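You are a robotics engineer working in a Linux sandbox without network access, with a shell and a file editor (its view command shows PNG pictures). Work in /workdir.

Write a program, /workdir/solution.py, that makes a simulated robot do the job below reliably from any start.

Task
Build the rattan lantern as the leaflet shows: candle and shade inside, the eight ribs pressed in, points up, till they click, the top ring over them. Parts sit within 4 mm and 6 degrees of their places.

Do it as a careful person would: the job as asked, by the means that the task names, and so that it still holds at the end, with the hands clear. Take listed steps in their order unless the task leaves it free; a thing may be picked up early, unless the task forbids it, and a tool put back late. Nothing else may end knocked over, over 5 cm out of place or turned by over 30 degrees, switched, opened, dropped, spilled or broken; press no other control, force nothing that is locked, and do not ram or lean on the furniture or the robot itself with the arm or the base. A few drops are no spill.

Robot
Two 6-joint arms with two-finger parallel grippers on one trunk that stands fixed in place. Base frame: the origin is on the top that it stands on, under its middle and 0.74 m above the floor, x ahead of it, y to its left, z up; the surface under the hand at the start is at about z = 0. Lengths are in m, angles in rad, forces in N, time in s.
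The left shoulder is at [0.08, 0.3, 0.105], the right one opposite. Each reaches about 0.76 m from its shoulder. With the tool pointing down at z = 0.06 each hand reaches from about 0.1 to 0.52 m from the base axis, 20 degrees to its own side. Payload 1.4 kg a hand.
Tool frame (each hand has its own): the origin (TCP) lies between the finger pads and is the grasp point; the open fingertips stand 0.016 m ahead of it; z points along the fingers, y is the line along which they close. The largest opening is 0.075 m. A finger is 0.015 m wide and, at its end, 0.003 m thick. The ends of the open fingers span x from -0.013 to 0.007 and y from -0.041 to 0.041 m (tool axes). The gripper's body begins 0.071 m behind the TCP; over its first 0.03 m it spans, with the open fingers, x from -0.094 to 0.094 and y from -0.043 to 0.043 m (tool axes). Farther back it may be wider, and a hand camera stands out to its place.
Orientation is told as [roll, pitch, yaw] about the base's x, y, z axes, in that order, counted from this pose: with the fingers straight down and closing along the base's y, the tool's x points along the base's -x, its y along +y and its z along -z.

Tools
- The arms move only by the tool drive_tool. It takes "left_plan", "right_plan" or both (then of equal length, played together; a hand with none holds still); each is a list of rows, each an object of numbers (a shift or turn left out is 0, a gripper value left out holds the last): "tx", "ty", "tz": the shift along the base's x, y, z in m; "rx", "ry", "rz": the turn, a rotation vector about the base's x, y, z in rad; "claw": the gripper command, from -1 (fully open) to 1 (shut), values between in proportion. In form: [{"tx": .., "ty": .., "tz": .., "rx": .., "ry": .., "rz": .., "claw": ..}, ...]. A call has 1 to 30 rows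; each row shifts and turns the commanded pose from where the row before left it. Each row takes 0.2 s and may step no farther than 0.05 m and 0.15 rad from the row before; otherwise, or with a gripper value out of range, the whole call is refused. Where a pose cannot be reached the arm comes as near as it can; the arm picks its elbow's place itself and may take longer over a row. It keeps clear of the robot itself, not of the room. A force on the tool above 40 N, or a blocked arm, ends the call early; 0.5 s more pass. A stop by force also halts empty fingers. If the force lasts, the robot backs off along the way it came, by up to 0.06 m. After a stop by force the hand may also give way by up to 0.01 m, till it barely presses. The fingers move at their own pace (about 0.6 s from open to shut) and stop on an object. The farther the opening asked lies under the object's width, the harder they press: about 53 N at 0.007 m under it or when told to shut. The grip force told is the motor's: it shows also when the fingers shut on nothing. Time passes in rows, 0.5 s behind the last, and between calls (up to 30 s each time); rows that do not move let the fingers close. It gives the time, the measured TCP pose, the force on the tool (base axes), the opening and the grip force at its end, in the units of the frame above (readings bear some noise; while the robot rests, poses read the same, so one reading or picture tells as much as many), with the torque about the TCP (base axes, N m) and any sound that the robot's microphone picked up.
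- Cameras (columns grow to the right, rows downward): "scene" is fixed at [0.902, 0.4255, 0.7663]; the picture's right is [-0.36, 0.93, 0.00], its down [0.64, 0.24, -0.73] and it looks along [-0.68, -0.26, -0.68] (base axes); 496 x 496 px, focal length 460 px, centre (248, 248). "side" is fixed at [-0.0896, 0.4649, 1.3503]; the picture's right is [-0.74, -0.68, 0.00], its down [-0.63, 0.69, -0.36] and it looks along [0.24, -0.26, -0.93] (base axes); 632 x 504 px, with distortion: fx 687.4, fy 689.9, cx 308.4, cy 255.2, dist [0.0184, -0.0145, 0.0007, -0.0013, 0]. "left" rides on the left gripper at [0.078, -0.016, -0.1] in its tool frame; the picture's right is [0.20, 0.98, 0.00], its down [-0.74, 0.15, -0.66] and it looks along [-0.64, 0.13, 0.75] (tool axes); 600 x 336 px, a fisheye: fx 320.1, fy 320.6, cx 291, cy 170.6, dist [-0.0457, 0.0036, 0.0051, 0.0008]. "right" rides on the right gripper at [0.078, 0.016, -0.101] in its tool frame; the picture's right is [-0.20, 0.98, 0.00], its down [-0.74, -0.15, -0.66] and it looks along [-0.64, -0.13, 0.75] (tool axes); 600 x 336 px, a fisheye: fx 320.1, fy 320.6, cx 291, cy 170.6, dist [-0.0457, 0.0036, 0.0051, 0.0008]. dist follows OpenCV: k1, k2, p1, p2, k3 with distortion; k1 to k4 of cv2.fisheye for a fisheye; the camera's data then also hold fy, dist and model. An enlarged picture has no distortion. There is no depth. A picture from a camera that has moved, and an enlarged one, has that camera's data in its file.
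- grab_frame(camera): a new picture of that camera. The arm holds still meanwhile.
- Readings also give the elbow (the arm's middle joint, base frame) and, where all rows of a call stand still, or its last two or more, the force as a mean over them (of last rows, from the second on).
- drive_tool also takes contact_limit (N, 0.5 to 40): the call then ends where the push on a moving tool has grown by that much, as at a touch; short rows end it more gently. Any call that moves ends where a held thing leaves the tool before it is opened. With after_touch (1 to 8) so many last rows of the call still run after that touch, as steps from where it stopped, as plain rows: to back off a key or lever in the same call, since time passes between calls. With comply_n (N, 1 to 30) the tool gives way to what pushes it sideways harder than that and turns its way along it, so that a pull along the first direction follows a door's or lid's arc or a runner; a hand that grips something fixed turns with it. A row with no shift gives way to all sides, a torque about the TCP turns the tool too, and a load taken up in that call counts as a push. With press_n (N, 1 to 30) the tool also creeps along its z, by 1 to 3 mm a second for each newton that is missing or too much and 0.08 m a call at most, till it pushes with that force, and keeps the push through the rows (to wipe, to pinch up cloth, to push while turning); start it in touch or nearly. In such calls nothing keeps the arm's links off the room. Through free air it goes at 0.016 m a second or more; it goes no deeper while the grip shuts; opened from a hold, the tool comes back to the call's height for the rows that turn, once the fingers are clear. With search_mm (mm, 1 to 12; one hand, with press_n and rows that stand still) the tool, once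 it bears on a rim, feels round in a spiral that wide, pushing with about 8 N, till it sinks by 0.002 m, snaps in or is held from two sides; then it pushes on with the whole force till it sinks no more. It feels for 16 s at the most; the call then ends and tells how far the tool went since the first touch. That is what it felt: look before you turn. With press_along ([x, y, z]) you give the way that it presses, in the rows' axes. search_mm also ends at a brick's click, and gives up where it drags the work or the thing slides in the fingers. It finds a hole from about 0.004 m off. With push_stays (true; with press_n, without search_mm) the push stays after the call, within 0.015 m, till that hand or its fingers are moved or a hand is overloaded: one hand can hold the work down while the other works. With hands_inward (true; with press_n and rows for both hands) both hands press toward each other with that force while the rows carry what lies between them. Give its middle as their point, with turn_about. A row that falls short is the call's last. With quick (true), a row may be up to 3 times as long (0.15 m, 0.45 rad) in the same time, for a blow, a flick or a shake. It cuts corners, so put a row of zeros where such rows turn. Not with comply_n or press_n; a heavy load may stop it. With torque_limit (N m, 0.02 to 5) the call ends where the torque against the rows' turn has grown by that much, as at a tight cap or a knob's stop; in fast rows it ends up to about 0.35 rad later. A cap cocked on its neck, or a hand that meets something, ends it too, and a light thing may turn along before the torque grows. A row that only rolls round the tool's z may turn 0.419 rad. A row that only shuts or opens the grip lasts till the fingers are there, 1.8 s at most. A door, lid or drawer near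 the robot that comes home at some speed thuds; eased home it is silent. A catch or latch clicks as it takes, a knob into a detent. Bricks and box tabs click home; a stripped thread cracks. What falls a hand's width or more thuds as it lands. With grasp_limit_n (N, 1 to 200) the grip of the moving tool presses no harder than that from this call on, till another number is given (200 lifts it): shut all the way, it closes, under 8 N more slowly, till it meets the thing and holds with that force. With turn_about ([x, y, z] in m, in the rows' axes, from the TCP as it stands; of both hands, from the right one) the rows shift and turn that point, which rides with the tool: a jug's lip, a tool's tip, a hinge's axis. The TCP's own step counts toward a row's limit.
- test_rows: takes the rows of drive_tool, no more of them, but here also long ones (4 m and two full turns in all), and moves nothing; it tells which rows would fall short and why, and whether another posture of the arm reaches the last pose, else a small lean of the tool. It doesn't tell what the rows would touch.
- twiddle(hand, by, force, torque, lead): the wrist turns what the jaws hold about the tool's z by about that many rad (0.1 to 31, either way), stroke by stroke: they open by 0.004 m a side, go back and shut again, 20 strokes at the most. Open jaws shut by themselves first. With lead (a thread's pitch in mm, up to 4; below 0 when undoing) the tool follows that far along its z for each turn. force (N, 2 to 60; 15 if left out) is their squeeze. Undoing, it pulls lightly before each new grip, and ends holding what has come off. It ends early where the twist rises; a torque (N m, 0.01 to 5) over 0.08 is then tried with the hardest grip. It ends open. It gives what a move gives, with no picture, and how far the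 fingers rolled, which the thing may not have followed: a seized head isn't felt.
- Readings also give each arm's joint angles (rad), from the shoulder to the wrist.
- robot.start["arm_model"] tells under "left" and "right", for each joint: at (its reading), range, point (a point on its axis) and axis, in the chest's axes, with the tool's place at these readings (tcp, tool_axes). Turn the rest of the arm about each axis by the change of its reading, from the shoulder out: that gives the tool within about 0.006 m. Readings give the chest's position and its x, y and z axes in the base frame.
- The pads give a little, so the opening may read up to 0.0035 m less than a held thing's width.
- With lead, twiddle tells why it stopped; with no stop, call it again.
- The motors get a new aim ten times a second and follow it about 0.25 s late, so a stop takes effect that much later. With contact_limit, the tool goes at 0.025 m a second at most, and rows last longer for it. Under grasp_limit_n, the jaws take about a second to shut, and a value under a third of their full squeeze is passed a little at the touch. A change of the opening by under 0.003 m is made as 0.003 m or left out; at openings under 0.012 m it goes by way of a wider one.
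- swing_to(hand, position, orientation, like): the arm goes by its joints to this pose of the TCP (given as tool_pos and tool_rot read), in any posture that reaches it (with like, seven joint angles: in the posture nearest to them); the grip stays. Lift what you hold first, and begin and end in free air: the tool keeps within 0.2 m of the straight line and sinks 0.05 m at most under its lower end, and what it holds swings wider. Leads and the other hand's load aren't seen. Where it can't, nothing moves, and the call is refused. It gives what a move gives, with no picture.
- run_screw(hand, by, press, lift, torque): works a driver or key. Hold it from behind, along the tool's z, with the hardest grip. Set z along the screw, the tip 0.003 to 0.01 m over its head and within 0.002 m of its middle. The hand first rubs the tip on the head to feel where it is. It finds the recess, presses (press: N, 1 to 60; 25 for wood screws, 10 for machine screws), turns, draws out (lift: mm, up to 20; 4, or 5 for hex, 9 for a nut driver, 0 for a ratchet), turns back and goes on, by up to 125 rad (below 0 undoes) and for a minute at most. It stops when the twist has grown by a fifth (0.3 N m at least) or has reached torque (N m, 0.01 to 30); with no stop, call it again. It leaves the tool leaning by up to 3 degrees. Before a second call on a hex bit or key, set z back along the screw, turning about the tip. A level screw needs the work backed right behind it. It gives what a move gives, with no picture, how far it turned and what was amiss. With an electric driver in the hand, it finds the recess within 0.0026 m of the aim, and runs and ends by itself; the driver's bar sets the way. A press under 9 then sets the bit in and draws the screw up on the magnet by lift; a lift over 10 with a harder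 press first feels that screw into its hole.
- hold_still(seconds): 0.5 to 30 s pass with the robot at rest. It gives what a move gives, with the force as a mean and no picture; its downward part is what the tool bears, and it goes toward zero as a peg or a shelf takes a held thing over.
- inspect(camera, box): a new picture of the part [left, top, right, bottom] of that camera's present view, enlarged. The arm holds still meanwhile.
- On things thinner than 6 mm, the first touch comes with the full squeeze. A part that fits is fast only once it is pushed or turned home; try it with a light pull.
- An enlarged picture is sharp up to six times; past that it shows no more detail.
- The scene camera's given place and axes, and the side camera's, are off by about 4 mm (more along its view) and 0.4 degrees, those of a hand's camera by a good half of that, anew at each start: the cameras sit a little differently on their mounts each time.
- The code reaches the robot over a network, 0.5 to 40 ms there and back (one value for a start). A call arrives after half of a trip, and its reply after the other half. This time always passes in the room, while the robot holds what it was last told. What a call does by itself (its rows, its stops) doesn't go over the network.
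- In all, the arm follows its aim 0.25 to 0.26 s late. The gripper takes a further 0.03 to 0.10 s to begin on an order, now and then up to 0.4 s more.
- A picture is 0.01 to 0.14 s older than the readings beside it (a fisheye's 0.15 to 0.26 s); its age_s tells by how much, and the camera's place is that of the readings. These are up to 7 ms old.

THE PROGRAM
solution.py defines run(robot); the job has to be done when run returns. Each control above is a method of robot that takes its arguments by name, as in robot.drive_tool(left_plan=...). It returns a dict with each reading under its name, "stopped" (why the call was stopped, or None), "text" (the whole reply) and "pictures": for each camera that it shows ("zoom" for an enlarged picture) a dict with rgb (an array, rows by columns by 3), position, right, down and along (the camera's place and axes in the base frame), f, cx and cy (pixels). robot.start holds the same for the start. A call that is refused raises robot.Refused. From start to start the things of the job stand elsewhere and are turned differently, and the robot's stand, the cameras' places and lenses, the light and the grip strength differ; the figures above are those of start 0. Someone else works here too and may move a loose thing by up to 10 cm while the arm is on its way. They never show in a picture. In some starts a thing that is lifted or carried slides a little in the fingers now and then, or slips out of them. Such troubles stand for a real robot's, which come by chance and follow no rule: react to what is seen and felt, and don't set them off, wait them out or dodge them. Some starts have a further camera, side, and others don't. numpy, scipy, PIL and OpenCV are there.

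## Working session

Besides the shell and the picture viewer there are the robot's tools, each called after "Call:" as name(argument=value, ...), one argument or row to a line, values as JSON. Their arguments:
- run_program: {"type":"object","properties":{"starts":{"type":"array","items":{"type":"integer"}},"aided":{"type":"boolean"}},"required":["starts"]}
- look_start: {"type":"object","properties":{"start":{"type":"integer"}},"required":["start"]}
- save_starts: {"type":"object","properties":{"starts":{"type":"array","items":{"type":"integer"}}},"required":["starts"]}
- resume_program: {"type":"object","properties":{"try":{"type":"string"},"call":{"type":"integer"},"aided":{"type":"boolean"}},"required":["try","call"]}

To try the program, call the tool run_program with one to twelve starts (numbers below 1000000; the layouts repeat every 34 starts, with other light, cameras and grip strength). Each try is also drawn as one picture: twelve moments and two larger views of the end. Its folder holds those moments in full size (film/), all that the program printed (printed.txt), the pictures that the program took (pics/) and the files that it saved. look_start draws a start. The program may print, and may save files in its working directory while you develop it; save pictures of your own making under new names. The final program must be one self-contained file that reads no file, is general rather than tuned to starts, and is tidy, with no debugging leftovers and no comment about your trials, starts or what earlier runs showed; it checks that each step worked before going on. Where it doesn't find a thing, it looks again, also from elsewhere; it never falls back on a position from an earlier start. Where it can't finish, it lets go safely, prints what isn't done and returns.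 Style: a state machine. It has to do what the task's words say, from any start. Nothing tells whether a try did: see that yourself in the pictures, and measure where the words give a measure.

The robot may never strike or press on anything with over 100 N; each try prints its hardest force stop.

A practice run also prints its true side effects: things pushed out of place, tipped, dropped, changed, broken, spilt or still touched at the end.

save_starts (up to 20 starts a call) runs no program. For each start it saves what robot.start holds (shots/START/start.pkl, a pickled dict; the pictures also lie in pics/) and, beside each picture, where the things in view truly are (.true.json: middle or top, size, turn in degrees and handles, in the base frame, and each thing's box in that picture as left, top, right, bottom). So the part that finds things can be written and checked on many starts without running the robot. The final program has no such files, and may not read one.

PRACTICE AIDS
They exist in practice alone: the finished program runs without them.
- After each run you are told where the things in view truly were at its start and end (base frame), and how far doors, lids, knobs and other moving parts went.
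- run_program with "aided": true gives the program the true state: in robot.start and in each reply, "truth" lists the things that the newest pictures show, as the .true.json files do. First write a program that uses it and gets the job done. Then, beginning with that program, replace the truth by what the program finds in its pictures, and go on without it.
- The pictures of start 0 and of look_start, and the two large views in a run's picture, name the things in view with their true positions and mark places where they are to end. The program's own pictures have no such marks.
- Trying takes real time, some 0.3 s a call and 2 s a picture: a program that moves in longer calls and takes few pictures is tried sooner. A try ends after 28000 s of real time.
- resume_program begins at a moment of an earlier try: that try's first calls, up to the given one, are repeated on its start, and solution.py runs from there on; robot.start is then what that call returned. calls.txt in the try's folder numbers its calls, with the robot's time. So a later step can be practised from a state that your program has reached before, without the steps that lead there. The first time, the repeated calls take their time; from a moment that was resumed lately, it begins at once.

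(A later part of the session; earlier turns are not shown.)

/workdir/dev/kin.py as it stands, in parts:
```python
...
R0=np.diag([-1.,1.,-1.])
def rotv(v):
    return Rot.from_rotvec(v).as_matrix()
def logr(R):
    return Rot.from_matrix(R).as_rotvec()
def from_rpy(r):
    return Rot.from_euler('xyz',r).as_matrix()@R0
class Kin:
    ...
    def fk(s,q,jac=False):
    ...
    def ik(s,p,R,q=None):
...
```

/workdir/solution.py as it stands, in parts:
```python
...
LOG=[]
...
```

View /workdir/v/a.png

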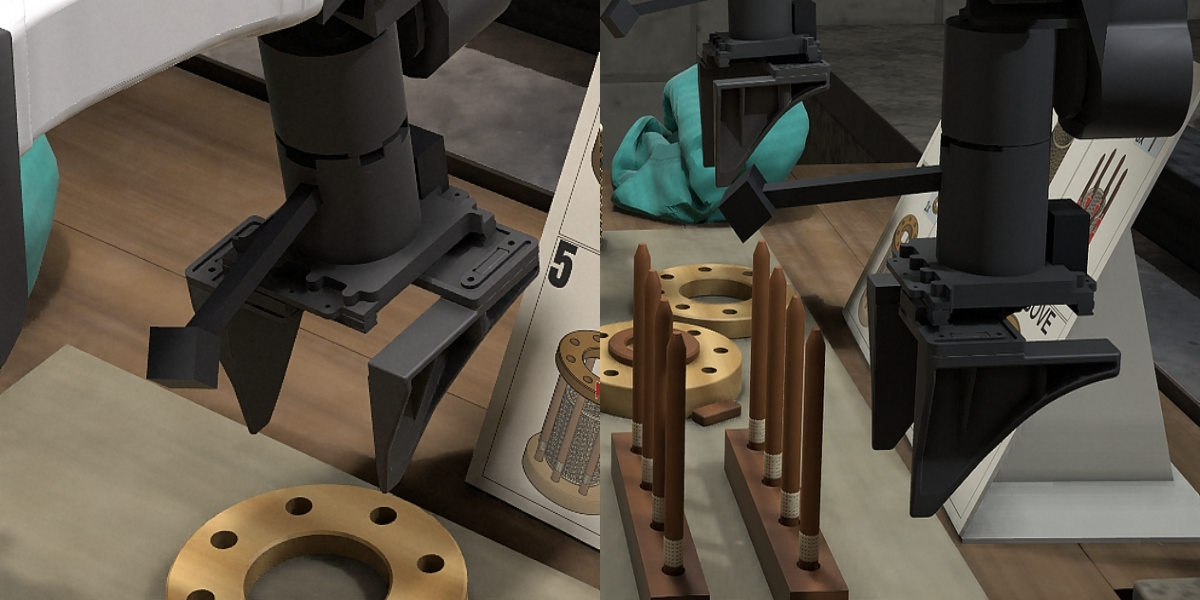

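```bash
cd /workdir
cat > dev/cam.py <<'E'
import cv2
class Cam:
    def __init__(s,pic):
        s.rgb=pic['rgb']; s.h,s.w=s.rgb.shape[:2]
        s.p=np.array(pic['position'],float)
        U,_,V=np.linalg.svd(np.array([pic['right'],pic['down'],pic['along']],float).T); s.R=U@V
        s.f=np.array([pic['f'],pic.get('fy',pic['f'])]); s.c=np.array([pic['cx'],pic['cy']])
        s.dist=pic.get('dist'); s.model=pic.get('model')
    def local(s,X):
        x=X[...,0];y=X[...,1];z=X[...,2]
        if s.model=='fisheye':
            r=np.hypot(x,y)+1e-12; t=np.arctan2(r,z); k=s.dist; t2=t*t
            g=t*(1+t2*(k[0]+t2*(k[1]+t2*(k[2]+t2*k[3]))))/r
            a,b=x*g,y*g
        else:
            z=np.maximum(z,1e-4); a,b=x/z,y/z
            if s.model=='radial':
                k=s.dist; r2=np.minimum(a*a+b*b,1.5); g=1+r2*(k[0]+r2*(k[1]+r2*k[4]))
                a,b=a*g+2*k[2]*a*b+k[3]*(r2+2*a*a),b*g+k[2]*(r2+2*b*b)+2*k[3]*a*b
        return np.stack([a,b],-1)*s.f+s.c
    def proj(s,P): return s.local((np.asarray(P,float)-s.p)@s.R)
E
cat > dev/e2.py <<'E'
import pickle
def strip(r): return {k:v for k,v in r.items() if k not in('pictures','text','truth')}
def to_rpy(R): return Rot.from_matrix(R@R0.T).as_euler('xyz')
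def pose(az,tilt,roll=0,side=0):
    return rotv([0,0,az])@rotv([0,-tilt,0])@rotv([side,0,0])@rotv([0,0,roll])@R0
D=np.radians
class Arm:
    def __init__(s,robot,side):
        s.robot=robot;s.side=side;s.K=Kin(robot.start,side);s.upd(robot.start);s.cp,s.cR=s.p.copy(),s.R.copy()
        c=Cam(robot.start['pictures'][side]); s.camp=s.R.T@(c.p-s.p); s.camR=s.R.T@c.R
        s.foot=s.K.pt[0][:2]
    def upd(s,r):
        s.r=r;s.p=np.array(r[s.side+'_tool_pos']);s.R=from_rpy(r[s.side+'_tool_rot']);s.q=np.array(r[s.side+'_joint angles'])[s.K.J]
    def play(s,poses,claw=None,**k):
        rows=[]
        for p,R in poses:
            d=p-s.cp;w=logr(R@s.cR.T);s.cp,s.cR=p,R
            rows.append(dict(zip(['tx','ty','tz','rx','ry','rz'],map(float,np.r_[d,w]))))
            if claw is not None: rows[-1]['claw']=claw
        for i in range(0,len(rows),30):
            r=s.robot.drive_tool(**{s.side+'_plan':rows[i:i+30]},**k); s.upd(r)
            if r['stopped']: print('stopped',r['stopped']); s.cp,s.cR=s.p.copy(),s.R.copy(); break
            for kk in r:
                if 'reach' in kk: print(kk,r[kk])
        return r
    def line(s,p,R=None,step=.03,**k):
        R=s.cR if R is None else R; p=np.array(p,float)
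        w=logr(R@s.cR.T); n=int(max(np.linalg.norm(p-s.cp)/step,np.linalg.norm(w)/.12))+1
        return s.play([(s.cp+(p-s.cp)*t,rotv(w*t)@s.cR) for t in np.arange(1,n+1)/n],**k)
    def joint(s,q,**k):
        q0=s.K.ik(s.cp,s.cR,s.q)[0]
        n=int(np.abs(q-q0).sum()/.11)+2
        return s.play([s.K.fk(q0+(q-q0)*t) for t in np.arange(1,n+1)/n]+[s.K.fk(q)],**k)
    def az(s,p): return np.arctan2(p[1]-s.foot[1],p[0]-s.foot[0])
def run(robot):
    st=robot.start; LOG=[]
    A={s:Arm(robot,s) for s in('left','right')}
    def zoom(c,cam,p,half):
        uv=c.proj(p); h=half*c.f[0]/np.linalg.norm(np.array(p)-c.p)
        b=[max(0,int(uv[0]-h)),max(0,int(uv[1]-h)),min(c.w,int(uv[0]+h)),min(c.h,int(uv[1]+h))]
        z=robot.inspect(camera=cam,box=b)['pictures']['zoom']; z['box']=b; return z
    for s,a in A.items():
        a.line(a.p+[-.03,0,.03],pose(0,D(8))); a.line([.3,a.p[1],.27],pose(0,D(30)))
    a=A['right']; cs=Cam(st['pictures']['side'])
    for i,(roll,claw) in enumerate([(0,-1),(90,-1),(-90,-1),(90,.5)]):
        a.line([.28,-.42,.13+.06],pose(0,D(15),D(roll)),claw=claw); a.line(a.cp,claw=claw)
        cv2.imwrite(f'g{i}.png',zoom(cs,'side',a.p+[0,0,.06],.12)['rgb'][...,::-1])
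    a.line([.3,-.35,.27],pose(0,D(30)),claw=-1)
    B=np.array([.32,.15,.03]); rng=np.random.default_rng(0)
    for s,a in A.items():
        n=0; home=a.q.copy()
        while n<14:
            q=rng.uniform(a.K.rng[:,0]+.05,a.K.rng[:,1]-.05); q[0]=rng.uniform(-1.3,.2) if s=='right' else rng.uniform(-.2,1.3)
            q[0]*=-1 if s=='right' else 1; q[1]=rng.uniform(-.8,1); q[4]=rng.uniform(.9,2.2); q[3]=rng.uniform(.3,1.5); q[2]=rng.uniform(.7,2.2)
            p,R=a.K.fk(q)
            cp=p+R@a.camp; cR=R@a.camR
            if not(.2<p[2]<.33 and cp[2]>.21 and p[0]<.42 and cp[0]<.42 and p[0]>.15 and R[2,2]<-.5): continue
            uv=Cam(st['pictures'][s]).local((B-cp)@cR)
            if not(180<uv[0]<400 and 60<uv[1]<110 and np.linalg.norm(B-cp)<.36): continue
            path=[a.K.fk(a.q+(q-a.q)*t) for t in np.linspace(0,1,10)]
            if min(x[0][2] for x in path)<.19 or max(x[0][0] for x in path)>.44: continue
            n+=1
            a.joint(q); r=a.line(a.cp)
            f=robot.grab_frame(camera=s)['pictures'][s]
            z=zoom(Cam(f),s,B,.1)
            LOG.append((s,strip(r),f,z))
        a.joint(home)
    pickle.dump((strip(st),LOG),open('log.pkl','wb'))
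E
cat dev/kin.py dev/cam.py dev/e2.py > solution.py
```

```text
(no output)
```

Call:
run_program(
  starts=[17],
)

```text
start 17: the program ran to its end; ended at 259 s after 145 calls; force stops 0; side effects: none; picture: runs/006_start17/film.png
truly, at the start (base frame, m): battery candle middle [0.196, 0.197, 0.047], turned -23.0 degrees; woven shade middle [0.267, 0.508, 0.062], turned -45.0 degrees; top ring middle [0.402, 0.314, 0.017], turned 92.0 degrees; cane rib middle [0.285, -0.04, 0.084], turned -90.0 degrees; cane rib middle [0.285, -0.095, 0.084], turned -90.0 degrees; cane rib middle [0.285, -0.15, 0.084], turned -90.0 degrees; cane rib middle [0.285, -0.205, 0.084], turned -90.0 degrees; cane rib middle [0.37, -0.04, 0.084], turned -90.0 degrees; cane rib middle [0.37, -0.095, 0.084], turned -90.0 degrees; cane rib middle [0.37, -0.15, 0.084], turned -90.0 degrees; cane rib middle [0.37, -0.205, 0.084], turned -90.0 degrees; lantern base middle [0.32, 0.15, 0.024], turned -90.0 degrees; lantern work board middle [0.34, 0.15, 0.018], turned -90.0 degrees; leaflet middle [0.607, 0.096, 0.133], turned -93.0 degrees; teal work t-shirt middle [0.466, 0.698, 0.046], its own corners (two of the hem, then the upper outer ends) [[0.509, 0.797, 0.002], [0.49, 0.765, 0.002], [0.426, 0.795, 0.031], [0.44, 0.794, 0.004]], the middle of its top edge [0.445, 0.64, 0.079], 12% lying open
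truly, at the end (base frame, m): battery candle middle [0.196, 0.197, 0.047], turned -23.0 degrees; woven shade middle [0.267, 0.508, 0.062], turned -45.0 degrees; top ring middle [0.402, 0.314, 0.017], turned 92.0 degrees; cane rib middle [0.285, -0.04, 0.084], turned -90.0 degrees; cane rib middle [0.285, -0.095, 0.084], turned -90.0 degrees; cane rib middle [0.285, -0.15, 0.084], turned -90.0 degrees; cane rib middle [0.285, -0.205, 0.084], turned -90.0 degrees; cane rib middle [0.37, -0.04, 0.084], turned -90.0 degrees; cane rib middle [0.37, -0.095, 0.084], turned -90.0 degrees; cane rib middle [0.37, -0.15, 0.084], turned -90.0 degrees; cane rib middle [0.37, -0.205, 0.084], turned -90.0 degrees; lantern base middle [0.32, 0.15, 0.024], turned -90.0 degrees; lantern work board middle [0.34, 0.15, 0.018], turned -90.0 degrees; leaflet middle [0.607, 0.096, 0.133], turned -93.0 degrees
```

```bash
cd /workdir; R=$(ls -d runs/* | tail -1); echo $R; python3 - <<E
import cv2,pickle,numpy as np
st,L=pickle.load(open('$R/log.pkl','rb'))
g=np.hstack([cv2.resize(cv2.imread('$R/g%d.png'%i),(400,400)) for i in range(4)])
rows=[np.hstack([cv2.resize(L[j][3]['rgb'][...,::-1],(320,320)) for j in js]) for js in ([0,1,2,3,4],[14,15,16,17,18])]
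cv2.imwrite('v/a.png',np.vstack([g]+rows))
for j in (0,1,14): print({k:(v if k!='rgb' else v.shape) for k,v in L[j][3].items()}, L[j][2]['along'])
E
```

```text
runs/006_start17
{'position': array([0.2378, 0.1109, 0.3469]), 'right': array([-0.6176,  0.7031, -0.3525]), 'down': array([0.4838, 0.693 , 0.5345]), 'along': array([ 0.6201,  0.1596, -0.7681]), 'f': 751.9, 'cx': 26.4, 'cy': 571.8, 'age_s': 0.245, 'rgb': (600, 600, 3), 'box': [281, 0, 475, 165]} [ 0.6201  0.1596 -0.7681]
{'position': array([0.3185, 0.3448, 0.2879]), 'right': array([ 0.879 , -0.1247,  0.4603]), 'down': array([-0.4513, -0.5295,  0.7183]), 'along': array([ 0.1542, -0.8391, -0.5218]), 'f': 715.5, 'cx': 587.4, 'cy': 538.8, 'age_s': 0.249, 'rgb': (600, 600, 3), 'box': [97, 0, 296, 185]} [ 0.1542 -0.8391 -0.5218]
{'position': array([ 0.3233, -0.0057,  0.3252]), 'right': array([-0.3007, -0.944 , -0.1358]), 'down': array([-0.8965,  0.2312,  0.3778]), 'along': array([-0.3253,  0.2353, -0.9158]), 'f': 724.8, 'cx': 617.9, 'cy': 525.7, 'age_s': 0.21, 'rgb': (600, 600, 3), 'box': [91, 3, 283, 195]} [-0.3253  0.2353 -0.9158]
```

View /workdir/v/a.png

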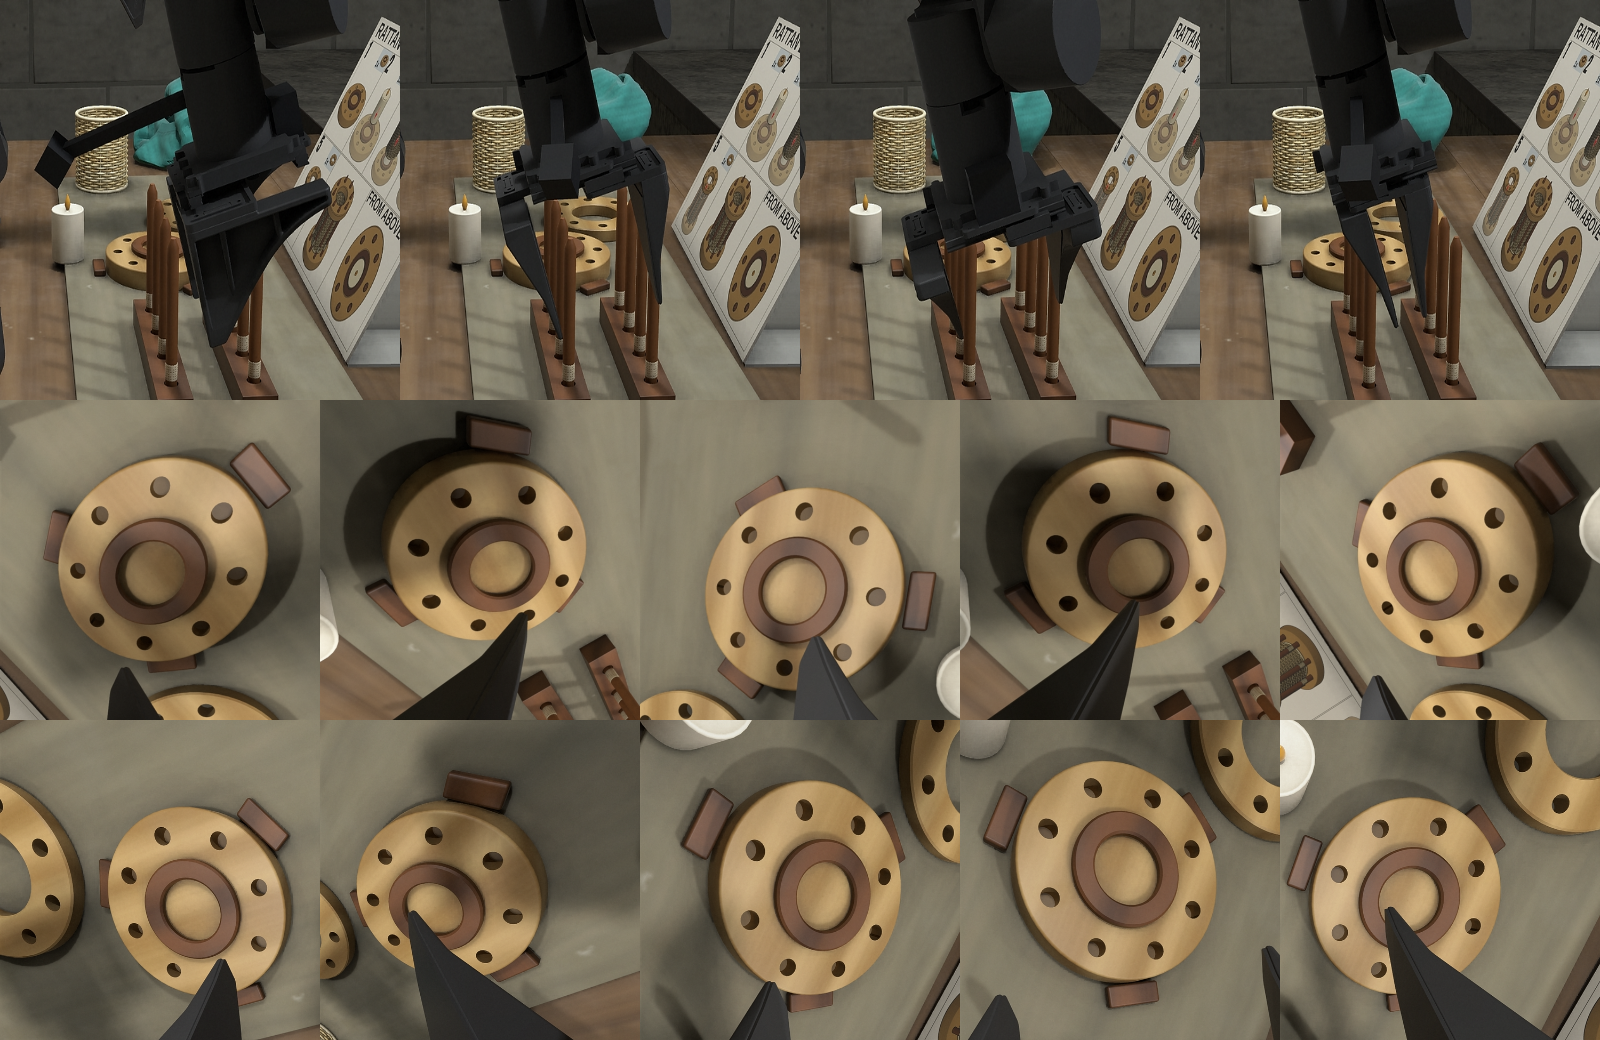

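```bash
cd /workdir; cat > dev/fit0.py <<'E'
import sys; sys.path.insert(0,'dev')
from kin import *
exec(open('dev/cam.py').read())
import pickle
from scipy.optimize import least_squares
np.set_printoptions(precision=2,suppress=True,linewidth=200)
def samp(img,uv):
    sh=uv.shape[:-1]; u=uv.reshape(-1,uv.shape[-2],2).astype(np.float32)
    return cv2.remap(img,u[...,0],u[...,1],cv2.INTER_LINEAR,borderMode=cv2.BORDER_REPLICATE).reshape(sh+img.shape[2:])
def circ(c,r,n):
    a=np.arange(n)*2*np.pi/n; d=np.c_[np.cos(a),np.sin(a),0*a]
    return np.array(c)+r*d,d
def model(g,B=(.32,.15),yaw=0):
    rh,r,zt,ri,ro,zc,R=g
    P=[];N=[];S=[];I=[]
    for k in range(8):
        a=k*np.pi/4+yaw; p,d=circ([B[0]+rh*np.cos(a),B[1]+rh*np.sin(a),zt],r,20);P.append(p);N.append(d);S+=[1]*20;I+=[0]*20
    p,d=circ([*B,zc],ri,40);P.append(p);N.append(d);S+=[-1]*40;I+=[1]*40
    p,d=circ([*B,zc],ro,60);P.append(p);N.append(d);S+=[1]*60;I+=[2]*60
    p,d=circ([*B,zt],R,80);P.append(p);N.append(d);S+=[-1]*80;I+=[3]*80
    return np.vstack(P),np.vstack(N),np.array(S),np.array(I)
def moved(c,p0,R0_,x):
    c.p=p0+x[:3]; c.R=rotv(x[3:])@R0_
def edges(c,img,P,N,S,w):
    uv=c.proj(P); T=np.cross([0,0,1.],N); t=c.proj(P+1e-4*T)-uv; t/=np.linalg.norm(t,axis=1)[:,None]
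    n=np.c_[t[:,1],-t[:,0]]; n*=np.sign(((c.proj(P+1e-4*N)-uv)*n).sum(1))[:,None]
    s=np.arange(-w,w+.01,.5); v=samp(img,uv[:,None]+n[:,None]*s[None,:,None])
    g=(v[:,2:]-v[:,:-2])*S[:,None]; k=np.clip(g.argmax(1),1,g.shape[1]-2); i=np.arange(len(k))
    a,b,cc=g[i,k-1],g[i,k],g[i,k+1]; off=s[k+1]+.5*np.clip(.5*(a-cc)/(a-2*b+cc-1e-9),-1,1)
    return uv+n*off[:,None],n,b
def coarse(c,img,g,B,yaw):
    P,N,S,I=model(g,B,yaw); H=P[:160].reshape(8,20,3).mean(1)
    sc=c.f[0]/np.linalg.norm(H[0]-c.p)*.006
    d=cv2.GaussianBlur(img,(0,0),sc*1.3)-cv2.GaussianBlur(img,(0,0),sc*.6); d=np.clip(d,0,20)
    d=cv2.GaussianBlur(d,(0,0),sc*.5)
    uv=c.proj(H); best=None; m=uv.mean(0)
    for s in (.92,.96,1,1.04,1.08):
      for th in np.radians([-6,-3,0,3,6]):
        q=(uv-m)@np.array([[np.cos(th),np.sin(th)],[-np.sin(th),np.cos(th)]])*s+m
        G=np.stack(np.meshgrid(np.arange(-110,111,2),np.arange(-110,111,2)),-1).reshape(-1,2)
        v=np.sqrt(samp(d,G[:,None]+q[None])).sum(1); j=v.argmax()
        if best is None or v[j]>best[0]: best=(v[j],q+G[j])
    return H,best[1]
def fitcam(pic,g,B=(.32,.15),yaw=np.pi/8):
    c=Cam(pic); p0,Rr=c.p.copy(),c.R.copy()
    img=cv2.GaussianBlur(c.rgb[...,0].astype(np.float32)*.5+c.rgb[...,1].astype(np.float32)*.5,(0,0),.8)
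    H,q=coarse(c,img,g,B,yaw)
    def f(x): moved(c,p0,Rr,x); return np.r_[(c.proj(H)-q).ravel()/3,x[:3]/.01,x[3:]/.06]
    x=least_squares(f,np.zeros(6)).x
    P,N,S,I=model(g,B,yaw)
    for w in (9,6,4,3):
        moved(c,p0,Rr,x); e,n,b=edges(c,img,P,N,S,w); ok=(b>4)&(I==0)
        def f(x): moved(c,p0,Rr,x); return np.r_[((c.proj(P[ok])-e[ok])*n[ok]).sum(1),x[:3]/.03,x[3:]/.2]
        r=least_squares(f,x,loss='cauchy',f_scale=w/6); x=r.x
    moved(c,p0,Rr,x)
    return c,p0,Rr,x,img,np.median(np.abs(r.fun)),ok.sum()
if __name__=='__main__':
    st,L=pickle.load(open(sys.argv[1]+'/log.pkl','rb'))
    g=np.array([.058,.0064,.032,.024,.038,.038,.073])
    yaw=float(sys.argv[2])
    F=[fitcam(l[3],g,yaw=yaw) for l in L]
    print([(round(f[5],2),int(f[6])) for f in F])
    out=[]
    for f in F[:5]+F[14:19]:
        im=f[0].rgb.copy()
        for u in f[0].proj(model(g,yaw=yaw)[0]): cv2.circle(im,tuple(int(a) for a in np.round(u)),1,(0,255,255),-1)
        out.append(cv2.resize(im,(400,400),interpolation=cv2.INTER_AREA))
    cv2.imwrite('v/a.png',np.vstack([np.hstack(out[:4]),np.hstack(out[5:9])])[...,::-1])
    for f in F: print(f[3][:3]*1000,np.degrees(f[3][3:]))
E
python3 dev/fit0.py runs/006_start17 0.3927; python3 dev/fit0.py runs/006_start17 0 | head -1;python3 dev/fit0.py runs/006_start17 0.3927 >/dev/null
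```

```text
[(np.float64(0.68), 66), (np.float64(1.06), 62), (np.float64(0.83), 49), (np.float64(0.57), 62), (np.float64(0.44), 48), (np.float64(0.47), 45), (np.float64(0.82), 44), (np.float64(0.8), 64), (np.float64(0.79), 45), (np.float64(0.96), 57), (np.float64(0.91), 68), (np.float64(0.49), 65), (np.float64(0.31), 40), (np.float64(0.76), 39), (np.float64(0.57), 50), (np.float64(0.79), 57), (np.float64(0.8), 52), (np.float64(0.93), 46), (np.float64(0.51), 47), (np.float64(0.79), 53), (np.float64(0.61), 75), (np.float64(0.66), 51), (np.float64(1.1), 60), (np.float64(1.14), 49), (np.float64(0.51), 58), (np.float64(0.53), 67), (np.float64(0.4), 60), (np.float64(0.64), 52)]
[-81.69   0.22 -16.44] [  2.8  -16.26  -4.08]
[-22.64 -24.09   8.7 ] [ 5.54 -6.02 -0.38]
[-29.52  -6.84  17.14] [-1.2  -9.27  1.8 ]
[ -3.17  46.93 -21.67] [-10.43   0.43  -4.69]
[-17.13   0.83   6.49] [ 3.29 -5.93 -1.97]
[ 1.63 12.4  -5.45] [-6.64 -4.94 -5.35]
[-29.51   1.9   15.37] [ 1.63 -7.09 -3.7 ]
[-68.47 -19.63   0.62] [  0.83 -17.45  -7.16]
[-15.91 -25.27  17.23] [ 4.04 -6.84 -1.02]
[-49.24  44.61   8.61] [-7.88 -7.95 -2.98]
[-6.   16.74 14.34] [-3.03 -3.08  6.57]
[  2.79  29.38 -24.4 ] [-11.59  -1.4    6.85]
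[ 5.77 25.38  7.89] [-7.98 -2.89  2.28]
[-13.42  29.5  -15.3 ] [-7.04  4.12  0.12]
[ 49.   -15.99  -6.72] [5.97 6.74 1.03]
[-3.83 -4.29 39.39] [-3.1  -1.21 -8.54]
[ 9.45 35.81 27.9 ] [-2.91  0.54 -5.64]
[ 8.01 43.71 43.77] [-4.61  2.29 -4.22]
[-22.96  67.06  -2.23] [-9.83 -7.92 -2.12]
[-30.09 -33.67 -23.83] [ 7.7  -8.62 -2.63]
[ 11.78 -19.92 -25.19] [ 7.04 -2.47  1.76]
[  8.95 -22.2   -0.45] [7.59 2.73 1.4 ]
[ 25.96 -10.39  35.75] [0.38 0.06 3.74]
[-17.81  12.52  13.35] [-7.48 -2.61 -0.96]
[  4.41 -84.3   -7.12] [15.86 -3.34  1.83]
[-35.25  -0.36 -15.66] [-4.63 -7.2  -0.25]
[ 12.3   20.06 -13.02] [1.69 1.43 0.96]
[ 30.89 -53.61 -20.73] [12.19  4.8  -3.17]
[(np.float64(0.14), 160), (np.float64(0.1), 155), (np.float64(0.15), 160), (np.float64(0.1), 143), (np.float64(0.09), 160), (np.float64(0.13), 160), (np.float64(0.14), 160), (np.float64(0.13), 142), (np.float64(0.12), 160), (np.float64(0.2), 156), (np.float64(0.08), 140), (np.float64(0.11), 152), (np.float64(0.21), 160), (np.float64(0.12), 160), (np.float64(0.2), 144), (np.float64(0.2), 140), (np.float64(0.24), 160), (np.float64(0.28), 160), (np.float64(0.24), 140), (np.float64(0.27), 160), (np.float64(0.2), 159), (np.float64(0.2), 160), (np.float64(0.27), 148), (np.float64(0.19), 157), (np.float64(0.32), 160), (np.float64(0.19), 147), (np.float64(0.17), 160), (np.float64(0.29), 155)]
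```

View /workdir/v/a.png

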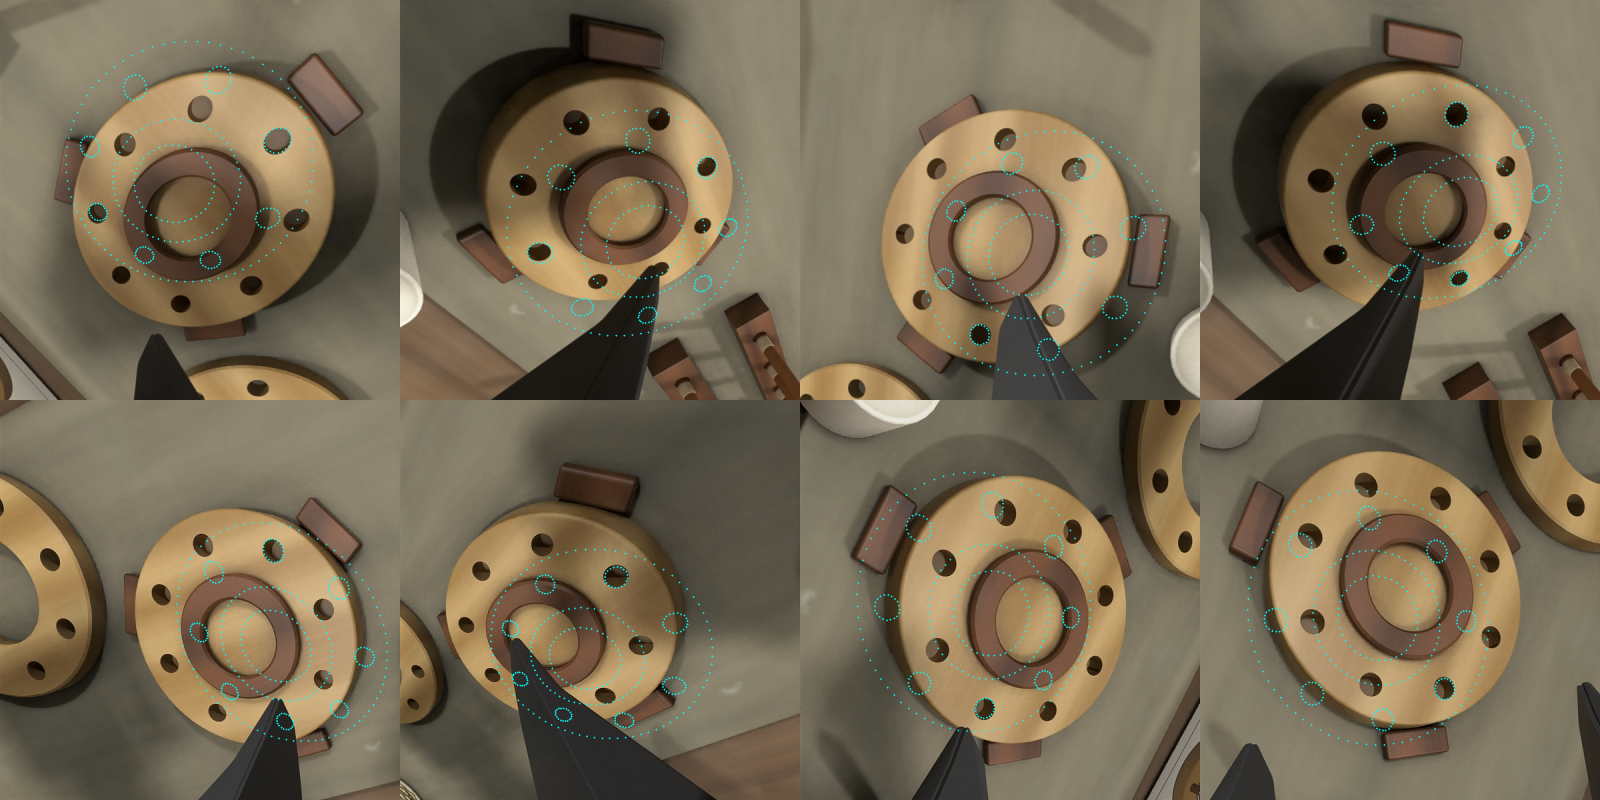

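```bash
cd /workdir; cat > dev/fit1.py <<'E'
import sys; sys.path.insert(0,'dev')
from fit0 import *
st,L=pickle.load(open(sys.argv[1]+'/log.pkl','rb'))
g=np.array([.058,.0064,.032,.024,.038,.038,.073])
F=[list(fitcam(l[3],g,yaw=0)) for l in L]
for w in (8,4,3):
    P,N,S,I=model(g); E=[]
    for f in F:
        moved(f[0],f[1],f[2],f[3]); E.append(edges(f[0],f[4],P,N,S,w))
    def res(v):
        gg=g.copy(); gg[[1,3,4,5,6]]=v[:5]; P=model(gg)[0]; o=[]
        for k,f in enumerate(F):
            x=v[5+6*k:11+6*k]; moved(f[0],f[1],f[2],x); e,n,b=E[k]; ok=b>4
            o+=[((f[0].proj(P[ok])-e[ok])*n[ok]).sum(1),x[:3]/.05,x[3:]/.3]
        return np.concatenate(o)
    r=least_squares(res,np.r_[g[[1,3,4,5,6]],np.concatenate([f[3] for f in F])],loss='cauchy',f_scale=w/10,x_scale=.01,max_nfev=8)
    g[[1,3,4,5,6]]=r.x[:5]
    for k,f in enumerate(F): f[3]=r.x[5+6*k:11+6*k]
    print(g*1000,np.median(np.abs(r.fun)))
out=[]
for l,f in zip(L,F):
    s,r=l[0],l[1]; p=np.array(r[s+'_tool_pos']);R=from_rpy(r[s+'_tool_rot'])
    x=f[3]; dp=f[1]+x[:3]+rotv(x[3:])@(p-f[1])-p
    print(s[0],np.array(r[s+'_joint angles'])[Kin.J],'cam',x[:3]*1000,'tcp',dp*1000,'rot(tool)',np.degrees(R.T@x[3:]))
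    out.append((s,r,f[1],f[2],x))
pickle.dump((st,out),open(sys.argv[1]+'/cal.pkl','wb'))
E
python3 dev/fit1.py runs/006_start17
```

```text
[58.    6.47 32.   23.78 39.77 36.5  74.73] 0.33473764845498843
[58.    6.47 32.   24.02 39.33 37.27 74.49] 0.21067252679714019
[58.    6.48 32.   24.1  39.25 37.45 74.46] 0.17594267432697175
l [0.34 0.05 1.34 1.48 1.3  0.88] cam [-13.28   2.76   7.08] tcp [-7.34 -3.57 10.89] rot(tool) [ 3.66 -0.97  2.05]
l [ 0.26 -0.37  1.86  1.15  1.4  -1.67] cam [-4.9   0.23 10.1 ] tcp [-4.41 -2.49 14.41] rot(tool) [-3.48 -1.22  1.91]
l [-0.06 -0.45  1.94  1.2   1.    1.44] cam [-20.38   2.71  11.3 ] tcp [-10.61  -0.55  15.5 ] rot(tool) [3.52 1.26 3.3 ]
l [ 0.52 -0.34  1.84  1.19  1.68 -1.53] cam [-6.58 -0.21  6.86] tcp [-5.95 -4.43 11.37] rot(tool) [-3.04 -1.71  0.76]
l [ 0.1  -0.64  1.98  1.15  1.06  0.73] cam [-17.42   3.84   5.05] tcp [-12.95  -1.24  13.78] rot(tool) [ 3.44 -1.32  3.3 ]
l [ 0.82 -0.49  1.95  1.24  1.85 -1.32] cam [-9.13 -2.76  5.35] tcp [-10.08  -7.29   9.73] rot(tool) [-2.27 -2.19  0.35]
l [0.29 0.07 1.4  1.47 1.33 1.01] cam [-14.12   2.15   7.97] tcp [-7.21 -4.52 10.5 ] rot(tool) [ 3.9  -0.29  2.2 ]
l [ 0.24 -0.32  1.94  1.03  1.38  1.61] cam [-17.99   0.73  12.21] tcp [-9.4  -4.4  14.19] rot(tool) [3.57 1.79 2.17]
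l [ 0.34 -0.13  1.58  1.32  1.36  1.03] cam [-14.55   2.53   8.26] tcp [-8.3  -3.57 11.95] rot(tool) [ 3.84 -0.49  1.92]
l [ 1.26 -0.42  1.92  1.33  2.18 -1.92] cam [-14.17  -5.8    6.22] tcp [-15.88 -10.21   7.31] rot(tool) [-2.31 -0.66 -0.32]
l [-0.06 -0.38  1.88  1.22  1.18 -2.  ] cam [-4.48  3.29 12.76] tcp [-2.89  1.91 15.51] rot(tool) [-3.78 -0.05  2.53]
l [ 0.68 -0.42  1.81  1.26  1.86 -1.4 ] cam [-8.59 -1.23  6.77] tcp [-8.8  -5.72 11.09] rot(tool) [-2.52 -1.93  0.35]
l [-0.14  0.06  1.51  1.48  1.07  1.51] cam [-15.4    3.88  13.7 ] tcp [-4.78  1.13 13.34] rot(tool) [3.46 1.78 2.98]
l [-0.16 -0.71  2.14  1.39  1.03  1.18] cam [-22.29   2.7    8.27] tcp [-11.02   0.21  13.42] rot(tool) [4.53 0.11 3.35]
r [ 1.19  0.28  1.29  1.42  1.89 -1.85] cam [-5.05 -3.15  6.29] tcp [-3.49 -3.07  5.85] rot(tool) [-0.36  0.62  0.63]
r [ 1.04  0.33  1.3   0.91  1.73 -1.34] cam [-6.02 -2.97  3.87] tcp [-5.23 -3.51  3.06] rot(tool) [-0.22  0.52  0.06]
r [ 1.04 -0.    1.63  0.78  1.57  1.69] cam [-7.07  0.74  4.57] tcp [-6.44 -0.66  5.11] rot(tool) [ 0.01 -0.73  0.09]
r [0.62 0.01 1.75 0.83 0.99 1.64] cam [-3.08 -1.66  7.35] tcp [-2.82 -2.7   7.26] rot(tool) [-0.09 -0.5   0.35]
r [0.93 0.23 1.4  1.18 1.17 1.98] cam [-2.45  1.56  4.72] tcp [-1.47  0.02  5.03] rot(tool) [-0.48 -0.92  0.56]
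r [ 0.81 -0.04  1.75  0.78  1.21  1.88] cam [-5.21 -0.08  6.12] tcp [-4.64 -1.21  6.27] rot(tool) [-0.14 -0.59  0.13]
r [ 1.07 -0.05  1.87  0.49  1.72  1.86] cam [-6.39 -0.35  4.34] tcp [-6.01 -1.24  4.79] rot(tool) [-0.12 -0.49  0.02]
r [1.07 0.55 0.74 1.42 1.46 0.85] cam [-7.94  2.61  3.93] tcp [-6.95  1.06  4.2 ] rot(tool) [ 0.61 -0.45  0.32]
r [0.76 0.04 1.66 1.02 1.03 1.9 ] cam [-3.25 -0.42  6.01] tcp [-2.6  -1.6   6.06] rot(tool) [-0.24 -0.65  0.27]
r [1.09 0.56 0.87 1.23 1.61 1.3 ] cam [-6.06  3.54  2.86] tcp [-5.47  1.87  3.43] rot(tool) [ 0.37 -0.67  0.35]
r [0.79 0.38 1.2  1.15 1.2  1.79] cam [-2.26  2.01  6.04] tcp [-1.88  0.4   6.28] rot(tool) [-0.07 -0.77  0.42]
r [1.1  0.33 1.11 1.12 1.46 1.1 ] cam [-7.52  1.95  3.44] tcp [-6.68  0.23  3.58] rot(tool) [ 0.57 -0.55  0.31]
r [0.88 0.24 1.3  1.17 1.19 0.17] cam [-7.33 -1.89  5.37] tcp [-6.45 -3.02  4.64] rot(tool) [0.67 0.13 0.29]
r [ 1.2   0.17  1.38  0.96  1.77 -1.99] cam [-3.75 -3.29  4.96] tcp [-2.77 -3.74  4.33] rot(tool) [-0.64  0.36  0.26]
```

```bash
cd /workdir; cat > dev/fit2.py <<'E'
import sys; sys.path.insert(0,'dev')
from fit0 import *
st,out=pickle.load(open(sys.argv[1]+'/cal.pkl','rb'))
B=np.array([.32,.15,.032])
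def grav(K,q):
    p,R,J,P=K.fk(q,True); A=J[3:].T
    com=[(P[1]+P[2])/2,(P[2]+P[3])/2,P[4],p-R[:,2]*.12]; m=[1.3,1.0,.4,.9]; first=[1,2,3,5]
    t=np.zeros(6)
    for c,mm,f in zip(com,m,first):
        for j in range(f+1): t[j]+=A[j]@np.cross(c-P[j],[0,0,-9.81*mm])
    return t
for mode in ['off','off+cam','off+cam+sag','off+cam+sag+lash']:
  print('==',mode)
  for side in('left','right'):
    K=Kin(st,side); O=[o for o in out if o[0]==side]
    Q=[K.ik(np.array(o[1][side+'_tool_pos']),from_rpy(o[1][side+'_tool_rot']),np.array(o[1][side+'_joint angles'])[K.J])[0] for o in O]
    G=[grav(K,q) for q in Q]; Sg=[np.sign(Q[i]-(Q[i-1] if i else K.q0)) for i in range(len(Q))]
    def res(v,full=False):
        o=[]
        for (s,r,p0,Rr,x),q,g,sg in zip(O,Q,G,Sg):
            p,R=K.fk(q); lp=R.T@(p0-p); lR=R.T@Rr
            dq=v[:6]+('sag' in mode)*v[13:19]*g+('lash' in mode)*v[19:25]*sg
            p2,R2=K.fk(q+dq); k='cam' in mode
            cp=p2+R2@(lp+k*v[6:9]); cR=R2@rotv(k*v[9:12])@lR
            mp=B+(p0+x[:3]-B)*v[12]; mR=rotv(x[3:])@Rr
            # error as seen at the base
            o.append(np.r_[(cp+cR@mR.T@(B-mp)-B)*1000,np.degrees(logr(cR@mR.T))*4])
        if full: return np.array(o)
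        return np.r_[np.ravel(o),v[:6]/.1,v[6:9]/.003,v[9:12]/.01,v[13:19]/.01,v[19:25]/.01]
    v=np.zeros(25);v[12]=1
    v=least_squares(res,v,x_scale=.01).x; e=res(v,True)
    print(side,'rms',np.sqrt((e**2).mean(0))/[1,1,1,4,4,4],'off',np.degrees(v[:6]),'cam',v[6:9]*1000,np.degrees(v[9:12]),'rh',round(58*v[12],2),'sag',np.degrees(v[13:19]),'lash',np.degrees(v[19:25]))
E
python3 dev/fit2.py runs/006_start17
```

```text
== off
left rms [3.42 3.08 3.39 0.33 0.44 0.32] off [-0.03 -2.77  1.86 -2.41 -1.98 -1.36] cam [0. 0. 0.] [0. 0. 0.] rh 56.57 sag [0. 0. 0. 0. 0. 0.] lash [0. 0. 0. 0. 0. 0.]
right rms [1.86 0.86 1.45 0.16 0.25 0.24] off [ 0.37 -0.01  0.13  0.03  0.62  0.57] cam [0. 0. 0.] [0. 0. 0.] rh 56.76 sag [0. 0. 0. 0. 0. 0.] lash [0. 0. 0. 0. 0. 0.]
== off+cam
left rms [1.76 0.79 3.47 0.36 0.44 0.29] off [ 0.41 -2.61  3.33 -4.06 -1.76 -1.15] cam [-1.04  2.01 -7.29] [ 0.47 -0.07 -0.18] rh 56.4 sag [0. 0. 0. 0. 0. 0.] lash [0. 0. 0. 0. 0. 0.]
right rms [0.68 0.54 1.18 0.19 0.18 0.21] off [ 0.47  0.07  0.25 -0.08  0.69  0.71] cam [ 1.97  0.92 -4.78] [-0.22 -0.12 -0.05] rh 57.46 sag [0. 0. 0. 0. 0. 0.] lash [0. 0. 0. 0. 0. 0.]
== off+cam+sag
left rms [1.14 0.74 1.8  0.45 0.44 0.28] off [ 0.4  -3.77  4.57 -4.27 -1.78 -1.13] cam [-2.14  2.12 -5.25] [ 0.56  0.19 -0.17] rh 55.88 sag [ 0.    0.32 -0.18  0.22  0.66  0.05] lash [0. 0. 0. 0. 0. 0.]
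right rms [0.63 0.45 0.95 0.14 0.14 0.19] off [ 0.52 -0.88 -0.13 -0.23  0.75  0.8 ] cam [ 1.44  0.95 -2.81] [-0.2   0.08 -0.06] rh 57.31 sag [-0.    0.11  0.07  0.45  0.53  0.28] lash [0. 0. 0. 0. 0. 0.]
== off+cam+sag+lash
left rms [1.15 0.73 1.7  0.44 0.42 0.25] off [ 0.48 -3.83  4.54 -4.63 -1.72 -1.04] cam [-2.52  2.41 -4.82] [ 0.54  0.19 -0.19] rh 55.66 sag [-0.    0.32 -0.14  0.52  0.61 -0.06] lash [-0.02 -0.16 -0.12  0.09 -0.02 -0.05]
right rms [0.42 0.34 0.85 0.12 0.15 0.17] off [ 0.54 -0.67  0.07 -0.63  0.75  0.79] cam [ 1.04  0.86 -3.23] [-0.21  0.11 -0.06] rh 56.93 sag [0.   0.1  0.09 0.4  0.66 0.26] lash [-0.09 -0.05 -0.06 -0.02  0.02 -0.02]
```

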